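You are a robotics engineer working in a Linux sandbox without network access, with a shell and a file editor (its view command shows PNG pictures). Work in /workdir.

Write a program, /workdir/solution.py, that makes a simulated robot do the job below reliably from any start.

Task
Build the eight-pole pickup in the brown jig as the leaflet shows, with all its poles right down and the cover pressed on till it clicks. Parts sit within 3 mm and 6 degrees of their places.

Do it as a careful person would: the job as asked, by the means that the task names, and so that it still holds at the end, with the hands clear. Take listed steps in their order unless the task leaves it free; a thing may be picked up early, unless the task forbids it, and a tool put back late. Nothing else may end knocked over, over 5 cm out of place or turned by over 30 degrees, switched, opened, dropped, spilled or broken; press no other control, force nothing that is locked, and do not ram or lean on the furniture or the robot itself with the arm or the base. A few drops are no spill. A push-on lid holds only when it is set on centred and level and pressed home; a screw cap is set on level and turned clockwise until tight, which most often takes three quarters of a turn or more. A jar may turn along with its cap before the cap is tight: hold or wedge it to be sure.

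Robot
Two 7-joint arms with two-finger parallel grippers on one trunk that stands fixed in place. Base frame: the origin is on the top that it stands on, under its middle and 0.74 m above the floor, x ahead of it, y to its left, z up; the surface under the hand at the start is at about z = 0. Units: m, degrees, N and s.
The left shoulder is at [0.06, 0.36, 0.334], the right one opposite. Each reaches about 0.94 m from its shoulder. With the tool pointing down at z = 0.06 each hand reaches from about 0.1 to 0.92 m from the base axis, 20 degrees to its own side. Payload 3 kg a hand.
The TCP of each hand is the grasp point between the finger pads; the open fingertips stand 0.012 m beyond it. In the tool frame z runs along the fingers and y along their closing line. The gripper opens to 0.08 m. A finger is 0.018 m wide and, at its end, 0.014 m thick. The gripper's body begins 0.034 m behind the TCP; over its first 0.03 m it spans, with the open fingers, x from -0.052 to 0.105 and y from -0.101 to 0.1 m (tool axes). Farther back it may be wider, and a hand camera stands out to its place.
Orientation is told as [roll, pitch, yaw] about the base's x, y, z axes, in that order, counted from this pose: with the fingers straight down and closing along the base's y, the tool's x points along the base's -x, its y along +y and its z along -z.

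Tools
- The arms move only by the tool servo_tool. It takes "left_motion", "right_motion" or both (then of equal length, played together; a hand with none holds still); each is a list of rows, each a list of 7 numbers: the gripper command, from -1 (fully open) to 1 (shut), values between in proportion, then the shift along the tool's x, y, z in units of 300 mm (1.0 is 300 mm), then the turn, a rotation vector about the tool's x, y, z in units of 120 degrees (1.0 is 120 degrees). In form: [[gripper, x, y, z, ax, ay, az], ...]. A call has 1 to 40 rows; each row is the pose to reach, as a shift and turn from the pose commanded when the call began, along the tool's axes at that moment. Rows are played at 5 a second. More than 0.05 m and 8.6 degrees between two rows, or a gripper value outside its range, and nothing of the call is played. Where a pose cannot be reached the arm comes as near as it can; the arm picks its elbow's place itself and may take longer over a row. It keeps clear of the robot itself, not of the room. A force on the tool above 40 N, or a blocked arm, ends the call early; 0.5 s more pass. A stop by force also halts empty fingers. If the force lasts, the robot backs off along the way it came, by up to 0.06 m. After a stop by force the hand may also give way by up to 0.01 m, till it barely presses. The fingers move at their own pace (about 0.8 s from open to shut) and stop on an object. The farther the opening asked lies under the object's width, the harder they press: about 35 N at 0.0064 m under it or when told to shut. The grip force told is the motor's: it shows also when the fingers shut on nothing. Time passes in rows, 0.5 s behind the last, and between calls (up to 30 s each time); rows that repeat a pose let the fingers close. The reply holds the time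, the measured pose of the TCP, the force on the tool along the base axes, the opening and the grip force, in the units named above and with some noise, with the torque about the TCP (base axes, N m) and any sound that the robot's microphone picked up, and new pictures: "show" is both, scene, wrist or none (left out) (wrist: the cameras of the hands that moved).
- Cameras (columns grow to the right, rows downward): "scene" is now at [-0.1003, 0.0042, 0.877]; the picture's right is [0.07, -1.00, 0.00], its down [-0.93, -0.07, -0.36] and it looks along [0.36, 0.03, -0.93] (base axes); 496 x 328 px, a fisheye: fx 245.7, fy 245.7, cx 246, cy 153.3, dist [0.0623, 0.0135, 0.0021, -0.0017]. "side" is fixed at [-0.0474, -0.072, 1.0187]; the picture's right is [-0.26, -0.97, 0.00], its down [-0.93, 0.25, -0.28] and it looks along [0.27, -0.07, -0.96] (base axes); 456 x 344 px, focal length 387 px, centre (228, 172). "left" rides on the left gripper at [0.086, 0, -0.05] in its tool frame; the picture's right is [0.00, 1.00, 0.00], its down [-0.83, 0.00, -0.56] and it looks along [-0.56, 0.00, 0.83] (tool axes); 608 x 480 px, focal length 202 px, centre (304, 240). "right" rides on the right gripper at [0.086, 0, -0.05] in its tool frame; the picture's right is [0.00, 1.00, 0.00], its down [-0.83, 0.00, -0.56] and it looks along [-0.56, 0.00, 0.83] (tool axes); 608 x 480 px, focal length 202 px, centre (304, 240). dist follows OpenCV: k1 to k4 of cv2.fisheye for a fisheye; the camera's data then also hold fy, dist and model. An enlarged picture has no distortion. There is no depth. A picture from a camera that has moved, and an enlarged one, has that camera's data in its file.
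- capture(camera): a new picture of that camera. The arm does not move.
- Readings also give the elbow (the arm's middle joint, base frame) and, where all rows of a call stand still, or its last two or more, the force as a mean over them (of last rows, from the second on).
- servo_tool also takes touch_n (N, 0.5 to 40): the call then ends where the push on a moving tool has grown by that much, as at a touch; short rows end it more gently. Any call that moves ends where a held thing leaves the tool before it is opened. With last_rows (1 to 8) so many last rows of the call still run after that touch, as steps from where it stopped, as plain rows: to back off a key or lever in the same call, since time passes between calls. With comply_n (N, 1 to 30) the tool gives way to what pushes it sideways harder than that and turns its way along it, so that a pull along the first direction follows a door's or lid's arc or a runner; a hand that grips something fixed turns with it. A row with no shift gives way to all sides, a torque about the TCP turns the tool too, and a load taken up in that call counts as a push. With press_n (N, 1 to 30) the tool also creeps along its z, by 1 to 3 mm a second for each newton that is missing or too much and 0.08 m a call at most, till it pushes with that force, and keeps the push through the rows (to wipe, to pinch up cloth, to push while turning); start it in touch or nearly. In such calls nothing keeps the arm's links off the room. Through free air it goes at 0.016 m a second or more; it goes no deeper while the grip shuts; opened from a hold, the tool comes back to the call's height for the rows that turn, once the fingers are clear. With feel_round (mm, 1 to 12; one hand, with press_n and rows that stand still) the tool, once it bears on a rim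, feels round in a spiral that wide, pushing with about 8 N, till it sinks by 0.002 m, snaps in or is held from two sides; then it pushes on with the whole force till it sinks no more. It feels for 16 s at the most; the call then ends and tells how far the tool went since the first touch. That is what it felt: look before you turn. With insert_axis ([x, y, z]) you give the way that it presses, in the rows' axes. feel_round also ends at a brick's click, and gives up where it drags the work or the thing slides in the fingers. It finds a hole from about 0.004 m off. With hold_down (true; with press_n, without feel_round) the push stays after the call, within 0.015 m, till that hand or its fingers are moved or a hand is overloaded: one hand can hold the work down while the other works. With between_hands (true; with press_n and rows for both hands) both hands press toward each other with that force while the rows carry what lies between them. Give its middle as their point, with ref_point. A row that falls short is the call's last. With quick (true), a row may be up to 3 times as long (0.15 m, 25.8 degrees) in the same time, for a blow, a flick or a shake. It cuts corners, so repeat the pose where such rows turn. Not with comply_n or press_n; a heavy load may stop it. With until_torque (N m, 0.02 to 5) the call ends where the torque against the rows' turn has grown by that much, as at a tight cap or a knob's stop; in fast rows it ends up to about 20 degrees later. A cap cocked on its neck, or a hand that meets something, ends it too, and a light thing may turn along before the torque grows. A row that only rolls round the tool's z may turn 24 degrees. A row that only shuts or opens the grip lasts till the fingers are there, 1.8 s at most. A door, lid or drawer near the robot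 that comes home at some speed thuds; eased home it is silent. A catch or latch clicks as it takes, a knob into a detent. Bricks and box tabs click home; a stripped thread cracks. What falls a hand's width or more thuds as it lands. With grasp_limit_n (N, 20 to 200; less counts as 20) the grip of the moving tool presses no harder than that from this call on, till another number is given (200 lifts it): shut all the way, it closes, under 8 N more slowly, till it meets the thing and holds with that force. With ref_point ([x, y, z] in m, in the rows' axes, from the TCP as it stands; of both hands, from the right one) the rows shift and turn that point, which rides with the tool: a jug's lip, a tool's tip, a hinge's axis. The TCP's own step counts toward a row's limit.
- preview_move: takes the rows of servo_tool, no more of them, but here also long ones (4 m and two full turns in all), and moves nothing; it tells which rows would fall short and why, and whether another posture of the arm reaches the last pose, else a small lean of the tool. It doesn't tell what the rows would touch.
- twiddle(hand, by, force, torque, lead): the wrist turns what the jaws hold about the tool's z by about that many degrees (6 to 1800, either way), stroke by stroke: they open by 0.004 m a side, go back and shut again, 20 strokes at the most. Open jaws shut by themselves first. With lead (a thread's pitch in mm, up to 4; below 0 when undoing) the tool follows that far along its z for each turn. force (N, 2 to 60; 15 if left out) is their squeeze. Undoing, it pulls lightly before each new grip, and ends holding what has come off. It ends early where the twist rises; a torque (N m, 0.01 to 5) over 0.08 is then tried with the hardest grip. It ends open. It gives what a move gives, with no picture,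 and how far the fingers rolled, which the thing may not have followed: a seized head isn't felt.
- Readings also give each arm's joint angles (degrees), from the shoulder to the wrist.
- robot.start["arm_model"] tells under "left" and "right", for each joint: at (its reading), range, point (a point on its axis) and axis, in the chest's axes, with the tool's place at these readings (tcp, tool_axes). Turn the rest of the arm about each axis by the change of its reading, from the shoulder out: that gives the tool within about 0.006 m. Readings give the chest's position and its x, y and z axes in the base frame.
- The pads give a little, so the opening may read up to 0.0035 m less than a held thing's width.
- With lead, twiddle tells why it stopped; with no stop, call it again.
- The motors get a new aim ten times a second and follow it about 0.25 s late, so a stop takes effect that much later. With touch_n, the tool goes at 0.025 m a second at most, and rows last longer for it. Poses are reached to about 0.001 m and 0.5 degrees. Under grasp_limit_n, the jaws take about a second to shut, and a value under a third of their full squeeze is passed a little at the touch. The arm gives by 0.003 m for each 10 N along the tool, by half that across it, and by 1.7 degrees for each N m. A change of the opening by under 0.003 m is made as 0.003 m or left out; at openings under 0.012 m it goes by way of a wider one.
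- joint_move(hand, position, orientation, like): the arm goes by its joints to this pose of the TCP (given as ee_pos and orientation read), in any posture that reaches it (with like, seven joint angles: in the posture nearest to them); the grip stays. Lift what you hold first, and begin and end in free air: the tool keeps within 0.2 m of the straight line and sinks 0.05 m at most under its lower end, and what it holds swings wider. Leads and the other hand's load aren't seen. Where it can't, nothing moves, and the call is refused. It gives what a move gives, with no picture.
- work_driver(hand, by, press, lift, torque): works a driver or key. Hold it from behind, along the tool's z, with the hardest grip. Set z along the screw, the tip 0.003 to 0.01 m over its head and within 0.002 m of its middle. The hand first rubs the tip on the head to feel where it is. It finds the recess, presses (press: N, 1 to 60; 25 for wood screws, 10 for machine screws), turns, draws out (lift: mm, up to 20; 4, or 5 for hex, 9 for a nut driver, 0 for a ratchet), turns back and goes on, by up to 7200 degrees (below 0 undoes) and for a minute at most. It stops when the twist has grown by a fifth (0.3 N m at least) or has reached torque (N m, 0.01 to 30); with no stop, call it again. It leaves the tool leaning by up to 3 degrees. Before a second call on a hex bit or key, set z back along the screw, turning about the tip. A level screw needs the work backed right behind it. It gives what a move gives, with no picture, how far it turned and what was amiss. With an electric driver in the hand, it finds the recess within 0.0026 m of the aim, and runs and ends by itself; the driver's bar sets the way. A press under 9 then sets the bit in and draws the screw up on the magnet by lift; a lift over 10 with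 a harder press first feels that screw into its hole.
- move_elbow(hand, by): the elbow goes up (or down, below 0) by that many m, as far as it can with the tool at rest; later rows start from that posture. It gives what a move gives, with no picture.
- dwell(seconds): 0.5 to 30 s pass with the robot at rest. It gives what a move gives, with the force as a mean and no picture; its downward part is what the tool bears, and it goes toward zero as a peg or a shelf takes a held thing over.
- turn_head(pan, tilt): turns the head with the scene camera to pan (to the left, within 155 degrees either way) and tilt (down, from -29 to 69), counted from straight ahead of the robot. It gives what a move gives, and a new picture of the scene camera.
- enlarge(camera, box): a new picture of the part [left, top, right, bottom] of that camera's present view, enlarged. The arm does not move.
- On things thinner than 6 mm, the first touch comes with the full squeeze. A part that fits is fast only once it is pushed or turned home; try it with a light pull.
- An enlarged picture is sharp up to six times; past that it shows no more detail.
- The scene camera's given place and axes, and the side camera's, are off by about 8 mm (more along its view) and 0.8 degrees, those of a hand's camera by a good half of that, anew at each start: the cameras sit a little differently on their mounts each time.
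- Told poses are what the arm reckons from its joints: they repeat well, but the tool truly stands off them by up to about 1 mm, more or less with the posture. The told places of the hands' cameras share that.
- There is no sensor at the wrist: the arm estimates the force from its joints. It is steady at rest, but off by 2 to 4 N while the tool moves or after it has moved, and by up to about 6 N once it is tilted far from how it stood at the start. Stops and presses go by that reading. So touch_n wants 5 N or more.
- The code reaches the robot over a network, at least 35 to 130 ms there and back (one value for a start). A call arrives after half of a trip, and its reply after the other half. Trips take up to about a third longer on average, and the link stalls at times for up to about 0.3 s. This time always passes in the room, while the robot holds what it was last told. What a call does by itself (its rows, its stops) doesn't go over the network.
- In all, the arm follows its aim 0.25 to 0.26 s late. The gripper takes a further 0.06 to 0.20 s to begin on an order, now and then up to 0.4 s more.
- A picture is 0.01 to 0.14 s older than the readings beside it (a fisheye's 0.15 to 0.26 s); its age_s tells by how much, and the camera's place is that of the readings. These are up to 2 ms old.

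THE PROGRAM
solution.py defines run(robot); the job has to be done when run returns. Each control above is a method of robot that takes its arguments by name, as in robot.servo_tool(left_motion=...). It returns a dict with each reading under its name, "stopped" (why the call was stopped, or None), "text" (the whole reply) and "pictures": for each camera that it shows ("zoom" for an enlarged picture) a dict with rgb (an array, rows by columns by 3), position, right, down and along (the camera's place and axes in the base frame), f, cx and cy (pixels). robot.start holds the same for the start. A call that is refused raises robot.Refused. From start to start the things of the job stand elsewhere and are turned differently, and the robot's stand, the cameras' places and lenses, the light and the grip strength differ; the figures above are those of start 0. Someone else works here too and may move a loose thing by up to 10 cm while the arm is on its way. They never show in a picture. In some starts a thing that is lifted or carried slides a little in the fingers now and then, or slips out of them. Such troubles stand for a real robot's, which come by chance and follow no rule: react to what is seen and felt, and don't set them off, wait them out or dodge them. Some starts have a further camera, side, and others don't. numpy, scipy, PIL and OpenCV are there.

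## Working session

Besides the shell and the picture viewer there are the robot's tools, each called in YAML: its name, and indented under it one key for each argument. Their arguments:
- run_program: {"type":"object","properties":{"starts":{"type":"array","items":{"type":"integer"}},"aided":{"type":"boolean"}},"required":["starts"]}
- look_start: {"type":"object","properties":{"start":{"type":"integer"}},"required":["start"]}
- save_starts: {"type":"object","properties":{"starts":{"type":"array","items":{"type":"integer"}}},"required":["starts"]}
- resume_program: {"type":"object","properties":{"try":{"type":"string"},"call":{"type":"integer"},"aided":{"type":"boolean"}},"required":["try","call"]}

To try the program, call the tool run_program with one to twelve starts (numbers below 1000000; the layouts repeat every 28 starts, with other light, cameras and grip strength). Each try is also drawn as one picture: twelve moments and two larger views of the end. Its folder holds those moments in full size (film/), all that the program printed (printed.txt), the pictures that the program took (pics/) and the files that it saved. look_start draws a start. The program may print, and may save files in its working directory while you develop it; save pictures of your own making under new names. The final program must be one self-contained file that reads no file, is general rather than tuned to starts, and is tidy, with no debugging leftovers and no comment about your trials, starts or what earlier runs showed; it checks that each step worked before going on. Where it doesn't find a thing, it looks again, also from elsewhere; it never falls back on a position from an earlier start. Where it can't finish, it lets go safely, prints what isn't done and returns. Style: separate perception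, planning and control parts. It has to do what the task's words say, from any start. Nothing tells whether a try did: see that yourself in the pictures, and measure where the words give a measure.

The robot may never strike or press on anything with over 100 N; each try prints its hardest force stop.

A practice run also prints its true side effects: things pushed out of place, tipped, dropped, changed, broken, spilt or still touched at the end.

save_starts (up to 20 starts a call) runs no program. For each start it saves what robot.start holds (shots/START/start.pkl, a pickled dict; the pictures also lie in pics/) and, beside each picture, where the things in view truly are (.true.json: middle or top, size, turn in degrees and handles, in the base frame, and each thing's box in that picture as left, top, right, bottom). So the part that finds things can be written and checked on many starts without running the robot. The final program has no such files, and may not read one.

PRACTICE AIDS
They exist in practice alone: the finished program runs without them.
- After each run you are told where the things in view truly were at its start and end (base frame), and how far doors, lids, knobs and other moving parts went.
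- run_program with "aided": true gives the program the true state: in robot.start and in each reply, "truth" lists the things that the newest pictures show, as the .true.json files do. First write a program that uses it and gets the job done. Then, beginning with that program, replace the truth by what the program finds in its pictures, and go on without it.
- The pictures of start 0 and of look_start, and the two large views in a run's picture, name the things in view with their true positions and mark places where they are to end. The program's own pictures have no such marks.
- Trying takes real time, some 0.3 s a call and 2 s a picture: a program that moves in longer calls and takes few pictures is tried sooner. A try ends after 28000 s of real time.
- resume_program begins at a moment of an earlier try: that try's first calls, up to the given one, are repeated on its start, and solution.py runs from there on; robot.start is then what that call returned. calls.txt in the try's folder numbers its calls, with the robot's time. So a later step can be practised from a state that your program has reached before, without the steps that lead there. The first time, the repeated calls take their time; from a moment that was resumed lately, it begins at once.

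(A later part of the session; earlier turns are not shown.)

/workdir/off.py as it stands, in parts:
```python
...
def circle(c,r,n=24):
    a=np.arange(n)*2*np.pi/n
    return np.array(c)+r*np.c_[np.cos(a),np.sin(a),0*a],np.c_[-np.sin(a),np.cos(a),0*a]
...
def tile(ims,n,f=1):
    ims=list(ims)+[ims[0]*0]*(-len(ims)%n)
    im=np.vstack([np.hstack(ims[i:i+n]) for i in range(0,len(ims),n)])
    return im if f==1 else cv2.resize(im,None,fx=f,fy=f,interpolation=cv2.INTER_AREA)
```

```bash
cd /workdir; ls; cat explib.py; cat off.py
```

```text
b.py
b2.py
ba.py
c.py
c2.py
explib.py
off.py
pics
runs
shots
solution.py
start0
v
import numpy as np, cv2, pickle
from scipy.spatial.transform import Rotation as Rot
R0=np.diag([-1.,1,-1])
LOG=[]
def rot_of(o): return Rot.from_euler('xyz',o,degrees=True).as_matrix()@R0
def rows_to(st,hand,p,o,g,step=0.04,ang=7):
    p0=np.array(st[hand+'_ee_pos']); Ra=rot_of(st[hand+'_orientation']); Rb=rot_of(o)
    d=Ra.T@(np.array(p)-p0); w=Rot.from_matrix(Ra.T@Rb).as_rotvec()
    n=int(max(np.linalg.norm(d)/step,np.degrees(np.linalg.norm(w))/ang))+1
    return [[g,*(d*k/n/0.3),*(np.degrees(w)*k/n/120)] for k in range(1,n+1)]
def move(robot,hand,p,o,st,g=-1,step=0.04,**kw):
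    rows=rows_to(st,hand,p,o,g,step)
    rows+= [rows[-1]]*2
    r=robot.servo_tool(**{hand+'_motion':rows},**kw)
    print(hand,np.round(p,4),np.round(o,1),'->',r[hand+'_ee_pos'],r[hand+'_orientation'],r[hand+'_joint angles'],r['stopped'],r[hand+'_contact_force'],r[hand+'_grip_width'])
    return r
def campic(st,hand):
    R=rot_of(st[hand+'_orientation']); p=np.array(st[hand+'_ee_pos'])
    return p+R@[0.086,0,-0.05], R@[0,1,0], R@[-0.8265,0,-0.563], R@[-0.563,0,0.8265]
def zoom(robot,st,hand,P,k=6,tag=''):
    c,r,d,a=campic(st,hand); v=np.array(P)-c
    u=304+202*(v@r)/(v@a); w=240+202*(v@d)/(v@a)
    W=608/k; H=480/k
    l=min(max(u-W/2,0),608-W); t=min(max(w-H/2,0),480-H)
    z=robot.enlarge(camera=hand,box=[l,t,l+W,t+H])
    LOG.append(dict(tag=tag,hand=hand,st={k:v for k,v in st.items() if k!='pictures'},pic=z['pictures']['zoom'],truth=z.get('truth')))
    return z
def save(): pickle.dump(LOG,open('log.pkl','wb'))
def look_pose(P,yaw,pitch,dist,el=12):
    """tool pose such that the camera sees P at el degrees from tool z towards the fingers"""
    R=rot_of([0,pitch,yaw]); v=R@np.array([-np.sin(np.radians(el)),0,np.cos(np.radians(el))])
    c=np.array(P)-v*dist
    return c-R@[0.086,0,-0.05]
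class Arm:
    def __init__(s,robot,hand):
        s.r=robot; s.h=hand; st=robot.start; s.p=np.array(st[hand+'_ee_pos']); s.R=rot_of(st[hand+'_orientation']); s.st=st; s.g=-1
    def go(s,p,o,hold=1,step=0.04,g=None,**kw):
        if g is not None: s.g=g
        Rb=rot_of(o) if len(np.shape(o))==1 else o; d=s.R.T@(np.array(p)-s.p); w=Rot.from_matrix(s.R.T@Rb).as_rotvec()
        n=int(max(np.linalg.norm(d)/step,np.degrees(np.linalg.norm(w))/7))+1
        rows=[[s.g,*(d*k/n/0.3),*(np.degrees(w)*k/n/120)] for k in range(1,n+1)]
        rows+=[rows[-1]]*hold
        st=s.r.servo_tool(**{s.h+'_motion':rows},**kw); s.st=st
        err=(st[s.h+'_ee_pos']-np.array(p))*1000
        print(s.h,np.round(p,4),'err',np.round(err,1),st[s.h+'_orientation'],st[s.h+'_joint angles'],st[s.h+'_contact_force'],st[s.h+'_grip_width'],st['stopped'],st['clock'],[l for l in st['text'].split('\n') if 'sound' in l or 'micro' in l or 'short' in l])
        s.p=np.array(p,float); s.R=Rb
        if st['stopped'] or np.linalg.norm(err)>3: s.p=np.array(st[s.h+'_ee_pos']); s.R=rot_of(st[s.h+'_orientation'])
        return st
    def zoom(s,P,k,tag): return zoom(s.r,s.st,s.h,P,k,tag)
    def box(s,box,tag):
        z=s.r.enlarge(camera=s.h,box=box)
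        LOG.append(dict(tag=tag,hand=s.h,st={k:v for k,v in s.st.items() if k!='pictures'},pic=z['pictures']['zoom'],truth=z.get('truth')))
def look_R(P,R,dist,el):
    v=R@np.array([-np.sin(np.radians(el)),0,np.cos(np.radians(el))])
    return np.array(P)-v*dist-R@[0.086,0,-0.05]
import pickle,cv2,numpy as np
from scipy.optimize import least_squares
from scipy.spatial.transform import Rotation as Rot
from scipy.ndimage import map_coordinates
R0=np.diag([-1.,1,-1])
RC=np.array([[0,1,0],[-0.8265,0,-0.563],[-0.563,0,0.8265]]).T
U,_,Vt=np.linalg.svd(RC); RC=U@Vt
def camT(l,src='cam'):
    p=l['pic']
    R=np.array([p['right'],p['down'],p['along']]).T
    U,_,Vt=np.linalg.svd(R); R=U@Vt
    if src=='cam': return R,np.array(p['position'])
    Rt=R@RC.T
    return R,np.array(l['st'][l['hand']+'_ee_pos'])+Rt@[0.086,0,-0.05]
def cam(l,he,src='cam',dv=None):
    R,t=camT(l,src); R2=R@Rot.from_rotvec(he[3:6]).as_matrix(); t2=t+R@he[:3]
    if dv is not None:
        t2=t2+dv[:3]; R2=Rot.from_rotvec(dv[3:]).as_matrix()@R2
    p=l['pic']; fs=1+(he[6] if len(he)>6 else 0)
    return R2,t2,p['f']*fs,p['cx']-.5,p['cy']-.5
def proj(c,X):
    R,t,f,cx,cy=c; q=(X-t)@R
    return np.c_[cx+f*q[:,0]/q[:,2],cy+f*q[:,1]/q[:,2]]
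def back(c,uv,z):
    R,t,f,cx,cy=c; uv=np.atleast_2d(uv); d=np.c_[(uv[:,0]-cx)/f,(uv[:,1]-cy)/f,np.ones(len(uv))]@R.T
    return t+d*((z-t[2])/d[:,2])[:,None]
def img(l):
    if 'f32' not in l: l['f32']=cv2.GaussianBlur((l['pic']['rgb'].astype('f4')/160)**2.2,(0,0),0.8)
    return l['f32']
def match(l,c,P,T,w):
    uv=proj(c,P); d=proj(c,P+T*1e-4)-uv; d/=np.linalg.norm(d,axis=1)[:,None]; n=np.c_[-d[:,1],d[:,0]]
    s=np.arange(-w-1,w+1.01,0.5); I=img(l)
    prof=0
    for k in (-1.5,0,1.5):
        q=(uv[:,None]+n[:,None]*s[None,:,None]+k*d[:,None]).astype('f4')
        prof=prof+cv2.remap(I,q[...,0],q[...,1],cv2.INTER_CUBIC,borderMode=cv2.BORDER_REPLICATE)/3
    g=np.linalg.norm(prof[:,2:]-prof[:,:-2],axis=2); s=s[1:-1]
    i=np.argmax(g[:,1:-1]*np.exp(-.5*(s[1:-1]/w)**2),1)+1; a=np.arange(len(P))
    for _ in range(2): i=np.clip(i+(g[a,i+1]>g[a,i])*1-(g[a,i-1]>g[a,i])*1,1,len(s)-2)
    y0,y1,y2=g[a,i-1],g[a,i],g[a,i+1]; off=s[i]+0.5*np.clip(0.5*(y0-y2)/np.minimum(y0-2*y1+y2,-1e-9),-.5,.5)
    ok=(uv[:,0]>w+2)&(uv[:,0]<606-w)&(uv[:,1]>w+2)&(uv[:,1]<478-w)&(y1>0.008)&(y1>=y0)&(y1>=y2)
    return uv+n*off[:,None],n,ok,y1
def circle(c,r,n=24):
    a=np.arange(n)*2*np.pi/n
    return np.array(c)+r*np.c_[np.cos(a),np.sin(a),0*a],np.c_[-np.sin(a),np.cos(a),0*a]
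def line(a,b,n=20):
    a=np.array(a,float);b=np.array(b,float);s=(np.arange(n)+.5)/n
    return a+s[:,None]*(b-a),np.tile((b-a)/np.linalg.norm(b-a),(n,1))
def cat(es): return np.vstack([e[0] for e in es]),np.vstack([e[1] for e in es])
def place(PT,x,y,yaw):
    R=Rot.from_euler('z',yaw,degrees=True).as_matrix()
    return (PT[0]@R.T+[x,y,0])/1e3,PT[1]@R.T
def rect(l,c,x,y,yaw,z,W,H,res=0.1):
    g=np.mgrid[-H/2:H/2:res,-W/2:W/2:res]; sh=g[0].shape
    X,_=place((np.c_[g[1].ravel(),-g[0].ravel(),np.full(g[0].size,z)],np.zeros((1,3))),x,y,yaw)
    uv=proj(c,X).astype('f4').reshape(*sh,2)
    return cv2.remap(l['pic']['rgb'][:,:,::-1].copy(),uv[...,0],uv[...,1],cv2.INTER_CUBIC)
def grid(im,W,H,res=0.1,step=5):
    im=im.copy()
    for x in np.arange(-(W//2//step)*step,W/2,step):
        u=int(round((x+W/2)/res)); cv2.line(im,(u,0),(u,8),(0,255,255),1); cv2.putText(im,f'{x:g}',(u-8,20),0,0.35,(0,255,255))
    for y in np.arange(-(H//2//step)*step,H/2,step):
        v=int(round((H/2-y)/res)); cv2.line(im,(0,v),(8,v),(0,255,255),1); cv2.putText(im,f'{y:g}',(10,v+4),0,0.35,(0,255,255))
    return im
np.set_printoptions(suppress=True,precision=3,linewidth=170)
def solve(res_img,res_prior,x,xs,it=4,c=0.7):
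    """IRLS Gauss-Newton with numeric Jacobian; robust on image residuals only"""
    for _ in range(it):
        r=res_img(x); w=1/np.sqrt(1+(r/c)**2); F=lambda x:np.r_[w*res_img(x),res_prior(x)]
        f=F(x); J=np.array([(F(x+np.eye(len(x))[i]*xs[i]*1e-3)-f)/1e-3 for i in range(len(x))]).T
        x=x-np.linalg.solve(J.T@J+1e-3*np.eye(len(x)),J.T@f)*xs
    return x,r,np.sqrt(np.diag(np.linalg.inv(J.T@J+1e-3*np.eye(len(x)))))*xs
def draw(l,c,P,ok=None):
    im=l['pic']['rgb'][:,:,::-1].copy()
    for i,u in enumerate(np.clip(proj(c,P),-999,999)): cv2.circle(im,(int(u[0]*16),int(u[1]*16)),10,(0,255,0) if ok is None or ok[i] else (255,0,255),-1,cv2.LINE_AA,4)
    return im
def tile(ims,n,f=1):
    ims=list(ims)+[ims[0]*0]*(-len(ims)%n)
    im=np.vstack([np.hstack(ims[i:i+n]) for i in range(0,len(ims),n)])
    return im if f==1 else cv2.resize(im,None,fx=f,fy=f,interpolation=cv2.INTER_AREA)
```

View /workdir/start0/pics/000_scene.png

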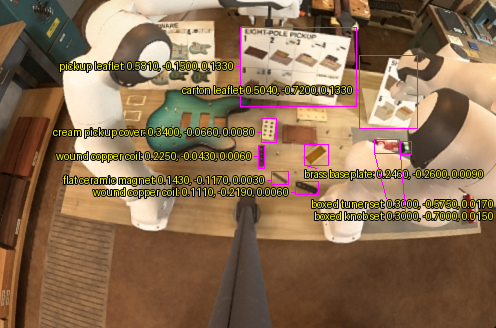

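View /workdir/start0/pics/000_left.png

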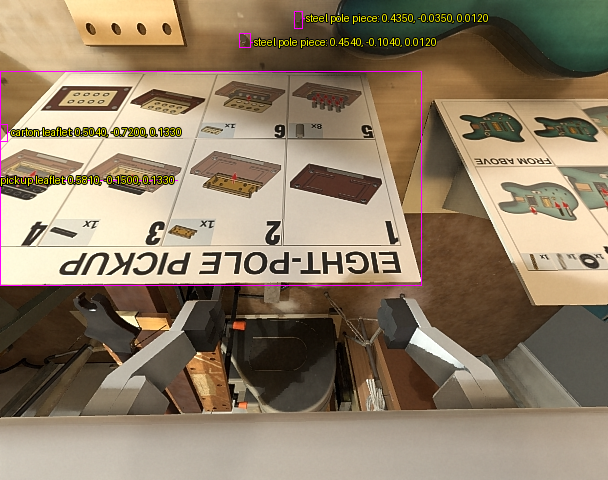

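```bash
cd /workdir; ls shots/0 shots/0/pics v; python3 -c "
import json
for f in ['scene','side','left','right']:
    print(f); 
    for t in json.load(open(f'shots/0/pics/000_{f}.true.json')): print(t)
" | head -60; python3 -c "
import pickle
s=pickle.load(open('shots/0/start.pkl','rb'))
print(s.keys()); print(s['arm_model']); print(s['text'])"
```

```text
shots/0:
pics
start.pkl

shots/0/pics:
000_left.json
000_left.png
000_left.true.json
000_right.json
000_right.png
000_right.true.json
000_scene.json
000_scene.png
000_scene.true.json
000_side.json
000_side.png
000_side.true.json

v:
leaf.png
parts.png
side_a.png
side_b.png
t.png
t2.png
scene
time_s
things
side
time_s
things
left
time_s
things
right
time_s
things
dict_keys(['stopped', 'text', 'clock', 'left_ee_pos', 'left_orientation', 'left_contact_force', 'left_torque', 'left_grip_width', 'left_finger_force', 'left_joint angles', 'left_elbow', 'right_ee_pos', 'right_orientation', 'right_contact_force', 'right_torque', 'right_grip_width', 'right_finger_force', 'right_joint angles', 'right_elbow', 'chest position', 'chest axes', 'head pan, tilt', 'pictures', 'arm_model'])
{'left': {'at': [31.29, 22.97, 5.23, 88.57, -2.15, 68.55, 36.91], 'range': [[-164.0, 164.0], [-99.0, 99.0], [-164.0, 164.0], [6.0, 174.0], [-164.0, 164.0], [-33.0, 179.0], [-209.0, 119.0]], 'point': [[0.06, 0.36, 0.0], [0.06, 0.36, 0.0], [0.1654, 0.296, 0.291], [0.2261, 0.2503, 0.2589], [0.5379, 0.02, 0.1953], [0.5379, 0.02, 0.1953], [0.6082, -0.0329, 0.0883]], 'axis': [[0.0, 0.0, -1.0], [0.5194, 0.8546, 0.0], [-0.3334, 0.2026, -0.9207], [0.5889, 0.8074, -0.0356], [-0.7443, 0.559, 0.3655], [0.6003, 0.7998, -0.0007], [0.0003, 0.0006, 1.0]], 'slides': [False, False, False, False, False, False, False], 'tcp': [0.6082, -0.0329, -0.0117], 'tool_axes': [[-1.0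, -0.0003, 0.0003], [-0.0003, 1.0, -0.0006], [-0.0003, -0.0006, -1.0]]}, 'right': {'at': [-36.06, -26.23, 4.51, 158.62, 2.71, 47.56, -33.85], 'range': [[-164.0, 164.0], [-99.0, 99.0], [-164.0, 164.0], [6.0, 174.0], [-164.0, 164.0], [-33.0, 179.0], [-209.0, 119.0]], 'point': [[0.06, -0.36, 0.0], [0.06, -0.36, 0.0], [-0.0529, -0.2778, 0.2835], [0.0106, -0.316, 0.3198], [0.2943, -0.5015, 0.1216], [0.2943, -0.5015, 0.1216], [0.3675, -0.5505, 0.0146]], 'axis': [[0.0, 0.0, 1.0], [0.5886, 0.8084, 0.0], [-0.3573, 0.2602, 0.897], [0.5297, 0.8475, -0.0348], [0.6131, -0.4109, -0.6747], [0.5568, 0.8306, 0.0001], [0.0001, 0.0, -1.0]], 'slides': [False, False, False, False, False, False, False], 'tcp': [0.3675, -0.5505, -0.0854], 'tool_axes': [[-1.0, -0.0002, -0.0001], [-0.0002, 1.0, 0.0], [0.0001, 0.0, -1.0]]}}
clock: 0.0
left_ee_pos: [0.6082, -0.033, 0.3222]
left_orientation: [0.0, 0.0, 0.0]
left_contact_force: [0.0, 0.0, 0.0]
left_torque: [0.0, 0.0, 0.0]
left_grip_width: 0.08
left_finger_force: 0.1
left_joint angles: [31.3, 23.0, 5.2, 88.6, -2.1, 68.6, 36.9]
left_elbow: [0.2259, 0.25, 0.5931]
right_ee_pos: [0.3674, -0.5507, 0.2486]
right_orientation: [0.0, 0.0, 0.0]
right_contact_force: [0.0, 0.0, 0.0]
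right_torque: [0.0, 0.0, 0.0]
right_grip_width: 0.08
right_finger_force: 0.1
right_joint angles: [-36.1, -26.2, 4.5, 158.6, 2.7, 47.6, -33.9]
right_elbow: [0.0111, -0.3159, 0.6539]
chest position: [0.0001, 0.0001, 0.3339]
chest axes: [[1.0, 0.0, 0.0], [0.0, 1.0, 0.0], [0.0, 0.0, 1.0]]
head pan, tilt: [4.1, 68.8]
```

```bash
cd /workdir; cat > lay.py <<'E'
import json,glob,numpy as np,cv2,pickle
def things(s):
    T={}
    for f in glob.glob(f'shots/{s}/pics/*.true.json'):
        for t in json.load(open(f))['things']:
            k=(t['name'],tuple(t.get('middle',t.get('top'))))
            T[k]=t
    return list(T.values())
if __name__=='__main__':
    for t in things(0): print(t)
E
python3 lay.py; cat runs/007_start0/calls.txt | head -20; ls runs/007_start0
```

```text
1 2.2 s servo_tool
2 4.1 s servo_tool
3 4.2 s enlarge
4 5.7 s servo_tool
5 5.8 s enlarge
6 7.5 s servo_tool
7 7.6 s enlarge
8 9.9 s servo_tool
9 10.0 s enlarge
10 11.9 s servo_tool
11 12.0 s enlarge
12 14.5 s servo_tool
13 14.6 s enlarge
14 17.5 s servo_tool
15 17.6 s enlarge
16 19.7 s servo_tool
17 19.8 s enlarge
18 22.1 s servo_tool
19 22.2 s enlarge
20 27.1 s servo_tool
calls.txt
film
film.png
log.pkl
pics
printed.txt
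solution.pyTraceback (most recent call last):
  File "/workdir/lay.py", line 10, in <module>
    for t in things(0): print(t)
             ~~~~~~^^^
  File "/workdir/lay.py", line 6, in things
    k=(t['name'],tuple(t.get('middle',t.get('top'))))
                 ~~~~~^^^^^^^^^^^^^^^^^^^^^^^^^^^^^^
TypeError: 'NoneType' object is not iterable
```

```bash
cd /workdir; python3 -c "
import json
for f in ['scene','side']:
    print(f); 
    for t in json.load(open(f'shots/0/pics/000_{f}.true.json'))['things']: print(t)
"
```

```text
scene
{'name': 'brass baseplate', 'centre': [0.246, -0.26, 0.009], 'size': [0.09, 0.047, 0.018], 'yaw': 130.0, 'tilt': 0, 'foot_top_z': [0.0, 0.018], 'box': [304, 144, 328, 165]}
{'name': 'flat ceramic magnet', 'centre': [0.143, -0.117, 0.003], 'size': [0.066, 0.012, 0.006], 'yaw': -122.0, 'tilt': 0, 'foot_top_z': [0.0, 0.006], 'box': [271, 171, 288, 184]}
{'name': 'wound copper coil', 'centre': [0.225, -0.043, 0.006], 'size': [0.089, 0.022, 0.012], 'yaw': 2.0, 'tilt': 0, 'foot_top_z': [0.0, 0.012], 'box': [258, 145, 264, 168]}
{'name': 'wound copper coil', 'centre': [0.111, -0.219, 0.006], 'size': [0.089, 0.022, 0.012], 'yaw': 71.0, 'tilt': 0, 'foot_top_z': [0.0, 0.012], 'box': [295, 181, 318, 194]}
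{'name': 'steel pole piece', 'centre': [0.341, -0.415, 0.012], 'size': [0.01, 0.01, 0.024], 'yaw': -29.0, 'tilt': 0, 'foot_top_z': [0.0, 0.024]}
{'name': 'steel pole piece', 'centre': [0.435, -0.035, 0.012], 'size': [0.01, 0.01, 0.024], 'yaw': -109.0, 'tilt': 0, 'foot_top_z': [0.0, 0.024]}
{'name': 'steel pole piece', 'centre': [0.454, -0.104, 0.012], 'size': [0.01, 0.01, 0.024], 'yaw': 95.0, 'tilt': 0, 'foot_top_z': [0.0, 0.024]}
{'name': 'steel pole piece', 'centre': [0.281, -0.369, 0.012], 'size': [0.01, 0.01, 0.024], 'yaw': 123.0, 'tilt': 0, 'foot_top_z': [0.0, 0.024]}
{'name': 'steel pole piece', 'centre': [0.346, -0.313, 0.012], 'size': [0.01, 0.01, 0.024], 'yaw': 35.0, 'tilt': 0, 'foot_top_z': [0.0, 0.024]}
{'name': 'steel pole piece', 'centre': [0.389, -0.189, 0.012], 'size': [0.01, 0.01, 0.024], 'yaw': -40.0, 'tilt': 0, 'foot_top_z': [0.0, 0.024]}
{'name': 'cream pickup cover', 'centre': [0.34, -0.066, 0.008], 'size': [0.094, 0.052, 0.016], 'yaw': -6.0, 'tilt': 0, 'foot_top_z': [0.0, 0.016], 'box': [261, 118, 276, 142]}
{'name': 'boxed tuner set', 'centre': [0.3, -0.575, 0.017], 'size': [0.1, 0.05, 0.034], 'yaw': -90.0, 'tilt': 0, 'foot_top_z': [0.0, 0.034], 'box': [374, 139, 399, 153]}
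{'name': 'pickup leaflet', 'centre': [0.581, -0.15, 0.133], 'size': [0.42, 0.193, 0.265], 'yaw': -90.0, 'tilt': 0, 'foot_top_z': [0.0, 0.265], 'box': [240, 27, 356, 106]}
{'name': 'carton leaflet', 'centre': [0.504, -0.72, 0.133], 'size': [0.42, 0.193, 0.265], 'yaw': -90.0, 'tilt': 0, 'foot_top_z': [0.0, 0.265], 'box': [359, 55, 417, 128]}
{'name': 'boxed knob set', 'centre': [0.3, -0.7, 0.015], 'size': [0.075, 0.045, 0.03], 'yaw': -90.0, 'tilt': 0, 'foot_top_z': [0.0, 0.03], 'box': [400, 141, 411, 154]}
{'name': 'boxed pickup', 'centre': [0.225, -0.46, 0.018], 'size': [0.09, 0.052, 0.036], 'yaw': 0.0, 'tilt': 0, 'foot_top_z': [0.0, 0.036]}
side
{'name': 'brass baseplate', 'centre': [0.246, -0.26, 0.009], 'size': [0.09, 0.047, 0.018], 'yaw': 130.0, 'tilt': 0, 'foot_top_z': [0.0, 0.018], 'box': [253, 140, 285, 175]}
{'name': 'flat ceramic magnet', 'centre': [0.143, -0.117, 0.003], 'size': [0.066, 0.012, 0.006], 'yaw': -122.0, 'tilt': 0, 'foot_top_z': [0.0, 0.006], 'box': [217, 200, 242, 212]}
{'name': 'wound copper coil', 'centre': [0.225, -0.043, 0.006], 'size': [0.089, 0.022, 0.012], 'yaw': 2.0, 'tilt': 0, 'foot_top_z': [0.0, 0.012], 'box': [187, 168, 203, 201]}
{'name': 'wound copper coil', 'centre': [0.111, -0.219, 0.006], 'size': [0.089, 0.022, 0.012], 'yaw': 71.0, 'tilt': 0, 'foot_top_z': [0.0, 0.012], 'box': [253, 202, 287, 213]}
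{'name': 'steel pole piece', 'centre': [0.341, -0.415, 0.012], 'size': [0.01, 0.01, 0.024], 'yaw': -29.0, 'tilt': 0, 'foot_top_z': [0.0, 0.024]}
{'name': 'steel pole piece', 'centre': [0.435, -0.035, 0.012], 'size': [0.01, 0.01, 0.024], 'yaw': -109.0, 'tilt': 0, 'foot_top_z': [0.0, 0.024]}
{'name': 'steel pole piece', 'centre': [0.454, -0.104, 0.012], 'size': [0.01, 0.01, 0.024], 'yaw': 95.0, 'tilt': 0, 'foot_top_z': [0.0, 0.024]}
{'name': 'steel pole piece', 'centre': [0.281, -0.369, 0.012], 'size': [0.01, 0.01, 0.024], 'yaw': 123.0, 'tilt': 0, 'foot_top_z': [0.0, 0.024]}
{'name': 'steel pole piece', 'centre': [0.346, -0.313, 0.012], 'size': [0.01, 0.01, 0.024], 'yaw': 35.0, 'tilt': 0, 'foot_top_z': [0.0, 0.024]}
{'name': 'steel pole piece', 'centre': [0.389, -0.189, 0.012], 'size': [0.01, 0.01, 0.024], 'yaw': -40.0, 'tilt': 0, 'foot_top_z': [0.0, 0.024]}
{'name': 'cream pickup cover', 'centre': [0.34, -0.066, 0.008], 'size': [0.094, 0.052, 0.016], 'yaw': -6.0, 'tilt': 0, 'foot_top_z': [0.0, 0.016], 'box': [181, 126, 205, 162]}
{'name': 'boxed tuner set', 'centre': [0.3, -0.575, 0.017], 'size': [0.1, 0.05, 0.034], 'yaw': -90.0, 'tilt': 0, 'foot_top_z': [0.0, 0.034]}
{'name': 'pickup leaflet', 'centre': [0.581, -0.15, 0.133], 'size': [0.42, 0.193, 0.265], 'yaw': -90.0, 'tilt': 0, 'foot_top_z': [0.0, 0.265], 'box': [99, 0, 278, 108]}
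{'name': 'carton leaflet', 'centre': [0.504, -0.72, 0.133], 'size': [0.42, 0.193, 0.265], 'yaw': -90.0, 'tilt': 0, 'foot_top_z': [0.0, 0.265], 'box': [314, 0, 407, 84]}
{'name': 'boxed knob set', 'centre': [0.3, -0.7, 0.015], 'size': [0.075, 0.045, 0.03], 'yaw': -90.0, 'tilt': 0, 'foot_top_z': [0.0, 0.03]}
{'name': 'boxed pickup', 'centre': [0.225, -0.46, 0.018], 'size': [0.09, 0.052, 0.036], 'yaw': 0.0, 'tilt': 0, 'foot_top_z': [0.0, 0.036], 'box': [326, 125, 345, 139]}
```

```bash
cd /workdir; cat > lay.py <<'E'
import json,glob,numpy as np,cv2,pickle
def things(s):
    T={}
    for ss in (s,s+28):
      for f in glob.glob(f'shots/{ss}/pics/*.true.json'):
        for t in json.load(open(f))['things']:
            k=(t['name'],tuple(t['centre']))
            T[k]=t
      break
    return list(T.values())
def plot(s,sc=500):
    im=np.full((int(.75*sc),int(1.0*sc),3),235,'u1')
    px=lambda x,y:(int((0.15-y)*sc),int((0.72-x)*sc))
    col={'brass':(0,170,220),'flat':(60,60,60),'wound':(20,70,170),'steel':(200,0,200),'cream':(150,200,150),'pickup':(200,200,200),'carton':(200,200,200)}
    for t in things(s):
        c=t['centre'];a=np.radians(t.get('yaw',0));L,W=t['size'][0]/2,t['size'][1]/2
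        P=[px(c[0]+np.cos(a)*i*L-np.sin(a)*j*W,c[1]+np.sin(a)*i*L+np.cos(a)*j*W) for i,j in((1,1),(1,-1),(-1,-1),(-1,1))]
        cv2.fillPoly(im,[np.array(P)],col.get(t['name'].split()[0],(200,150,100)))
    cv2.circle(im,px(.06,-.36),int(.09*sc),(0,0,0),1);cv2.circle(im,px(.06,-.36),int(.25*sc),(0,0,255),1);cv2.circle(im,px(.06,.36),int(.8*sc),(255,0,0),1);cv2.circle(im,px(0,0),10,(0,0,0),1)
    n=sum('pole' in t['name'] for t in things(s))
    cv2.putText(im,f'{s} np{n}',(5,20),0,.6,(0,0,0),2); cv2.rectangle(im,(0,0),im.shape[1::-1],(0,0,0),1)
    return im
if __name__=='__main__':
    import off
    cv2.imwrite('v/lay_a.png',off.tile([plot(s) for s in range(16)],4))
    cv2.imwrite('v/lay_b.png',off.tile([plot(s) for s in range(16,32)],4))
E
python3 lay.py
```

```text
Traceback (most recent call last):
  File "/workdir/lay.py", line 25, in <module>
    cv2.imwrite('v/lay_a.png',off.tile([plot(s) for s in range(16)],4))
                                        ~~~~^^^
  File "/workdir/lay.py", line 16, in plot
    c=t['centre'];a=np.radians(t.get('yaw',0));L,W=t['size'][0]/2,t['size'][1]/2
                                                   ~^^^^^^^^
KeyError: 'size'
```

View /workdir/v/lay_a.png

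```text
The path /workdir/v/lay_a.png does not exist. Please provide a valid path.
```

View /workdir/v/lay_b.png

```text
The path /workdir/v/lay_b.png does not exist. Please provide a valid path.
```

```bash
cd /workdir; sed -i "s/    for t in things(s):\$/    for t in things(s):\n        if 'size' not in t: print(s,t); continue/" lay.py; python3 lay.py
```

```text
2 {'name': 'brown shipping carton left bottom flap', 'centre': [0.03, -0.8, 0.008], 'handles': [[0.0, -0.824, 0.009]], 'moves': 'turns', 'axis': [0.0, -1.0, 0.03], 'pivot': [0.068, -0.8, 0.008], 'now': 0.0, 'shut_open': [90.0, 0.0]}
2 {'name': 'brown shipping carton left wall', 'centre': [0.115, -0.8, 0.008], 'moves': 'turns', 'axis': [-1.0, 0.0, 0.0], 'pivot': [0.115, -0.875, 0.009], 'now': 2.0, 'shut_open': [90.0, 0.0]}
2 {'name': 'brown shipping carton front bottom flap', 'centre': [0.026, -0.83, 0.002], 'handles': [[-0.004, -0.796, 0.002]], 'moves': 'turns', 'axis': [0.0, 1.0, 0.0], 'pivot': [0.064, -0.83, 0.002], 'now': 0.0, 'shut_open': [90.0, 0.0]}
9 {'name': 'brown shipping carton left top flap', 'centre': [0.2, -0.6, 0.008], 'handles': [[0.23, -0.6, 0.008]], 'moves': 'turns', 'axis': [0.0, 1.0, -0.03], 'pivot': [0.162, -0.6, 0.008], 'now': 0.0, 'shut_open': [90.0, 0.0]}
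11 {'name': 'brown shipping carton left top flap', 'centre': [0.2, -0.6, 0.008], 'handles': [[0.23, -0.6, 0.008]], 'moves': 'turns', 'axis': [0.0, 1.0, -0.03], 'pivot': [0.162, -0.6, 0.008], 'now': 0.0, 'shut_open': [90.0, 0.0]}
11 {'name': 'brown shipping carton front top flap', 'centre': [0.204, -0.63, 0.002], 'handles': [[0.234, -0.63, 0.002]], 'moves': 'turns', 'axis': [0.0, -1.0, 0.0], 'pivot': [0.166, -0.63, 0.002], 'now': 0.0, 'shut_open': [90.0, 0.0]}
14 {'name': 'brown shipping carton left bottom flap', 'centre': [0.03, -0.8, 0.008], 'handles': [[0.0, -0.824, 0.009]], 'moves': 'turns', 'axis': [0.0, -1.0, 0.03], 'pivot': [0.068, -0.8, 0.008], 'now': 0.0, 'shut_open': [90.0, 0.0]}
14 {'name': 'brown shipping carton left wall', 'centre': [0.115, -0.8, 0.008], 'moves': 'turns', 'axis': [-1.0, 0.0, 0.0], 'pivot': [0.115, -0.875, 0.009], 'now': 2.0, 'shut_open': [90.0, 0.0]}
14 {'name': 'brown shipping carton front bottom flap', 'centre': [0.026, -0.83, 0.002], 'handles': [[-0.004, -0.796, 0.002]], 'moves': 'turns', 'axis': [0.0, 1.0, 0.0], 'pivot': [0.064, -0.83, 0.002], 'now': 0.0, 'shut_open': [90.0, 0.0]}
16 {'name': 'brown shipping carton left top flap', 'centre': [0.2, -0.6, 0.008], 'handles': [[0.23, -0.6, 0.008]], 'moves': 'turns', 'axis': [0.0, 1.0, -0.03], 'pivot': [0.162, -0.6, 0.008], 'now': 0.0, 'shut_open': [90.0, 0.0]}
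18 {'name': 'brown shipping carton left top flap', 'centre': [0.2, -0.6, 0.008], 'handles': [[0.23, -0.6, 0.008]], 'moves': 'turns', 'axis': [0.0, 1.0, -0.03], 'pivot': [0.162, -0.6, 0.008], 'now': 0.0, 'shut_open': [90.0, 0.0]}
22 {'name': 'brown shipping carton left top flap', 'centre': [0.2, -0.6, 0.008], 'handles': [[0.23, -0.6, 0.008]], 'moves': 'turns', 'axis': [0.0, 1.0, -0.03], 'pivot': [0.162, -0.6, 0.008], 'now': 0.0, 'shut_open': [90.0, 0.0]}
24 {'name': 'brown shipping carton left top flap', 'centre': [0.2, -0.6, 0.008], 'handles': [[0.23, -0.6, 0.008]], 'moves': 'turns', 'axis': [0.0, 1.0, -0.03], 'pivot': [0.162, -0.6, 0.008], 'now': 0.0, 'shut_open': [90.0, 0.0]}
27 {'name': 'brown shipping carton front top flap', 'centre': [0.204, -0.63, 0.002], 'handles': [[0.234, -0.63, 0.002]], 'moves': 'turns', 'axis': [0.0, -1.0, 0.0], 'pivot': [0.166, -0.63, 0.002], 'now': 0.0, 'shut_open': [90.0, 0.0]}
30 {'name': 'brown shipping carton left bottom flap', 'centre': [0.03, -0.8, 0.008], 'handles': [[0.0, -0.824, 0.009]], 'moves': 'turns', 'axis': [0.0, -1.0, 0.03], 'pivot': [0.068, -0.8, 0.008], 'now': 0.0, 'shut_open': [90.0, 0.0]}
30 {'name': 'brown shipping carton left wall', 'centre': [0.115, -0.8, 0.008], 'moves': 'turns', 'axis': [-1.0, 0.0, 0.0], 'pivot': [0.115, -0.875, 0.009], 'now': 2.0, 'shut_open': [90.0, 0.0]}
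30 {'name': 'brown shipping carton front bottom flap', 'centre': [0.026, -0.83, 0.002], 'handles': [[-0.004, -0.796, 0.002]], 'moves': 'turns', 'axis': [0.0, 1.0, 0.0], 'pivot': [0.064, -0.83, 0.002], 'now': 0.0, 'shut_open': [90.0, 0.0]}
```

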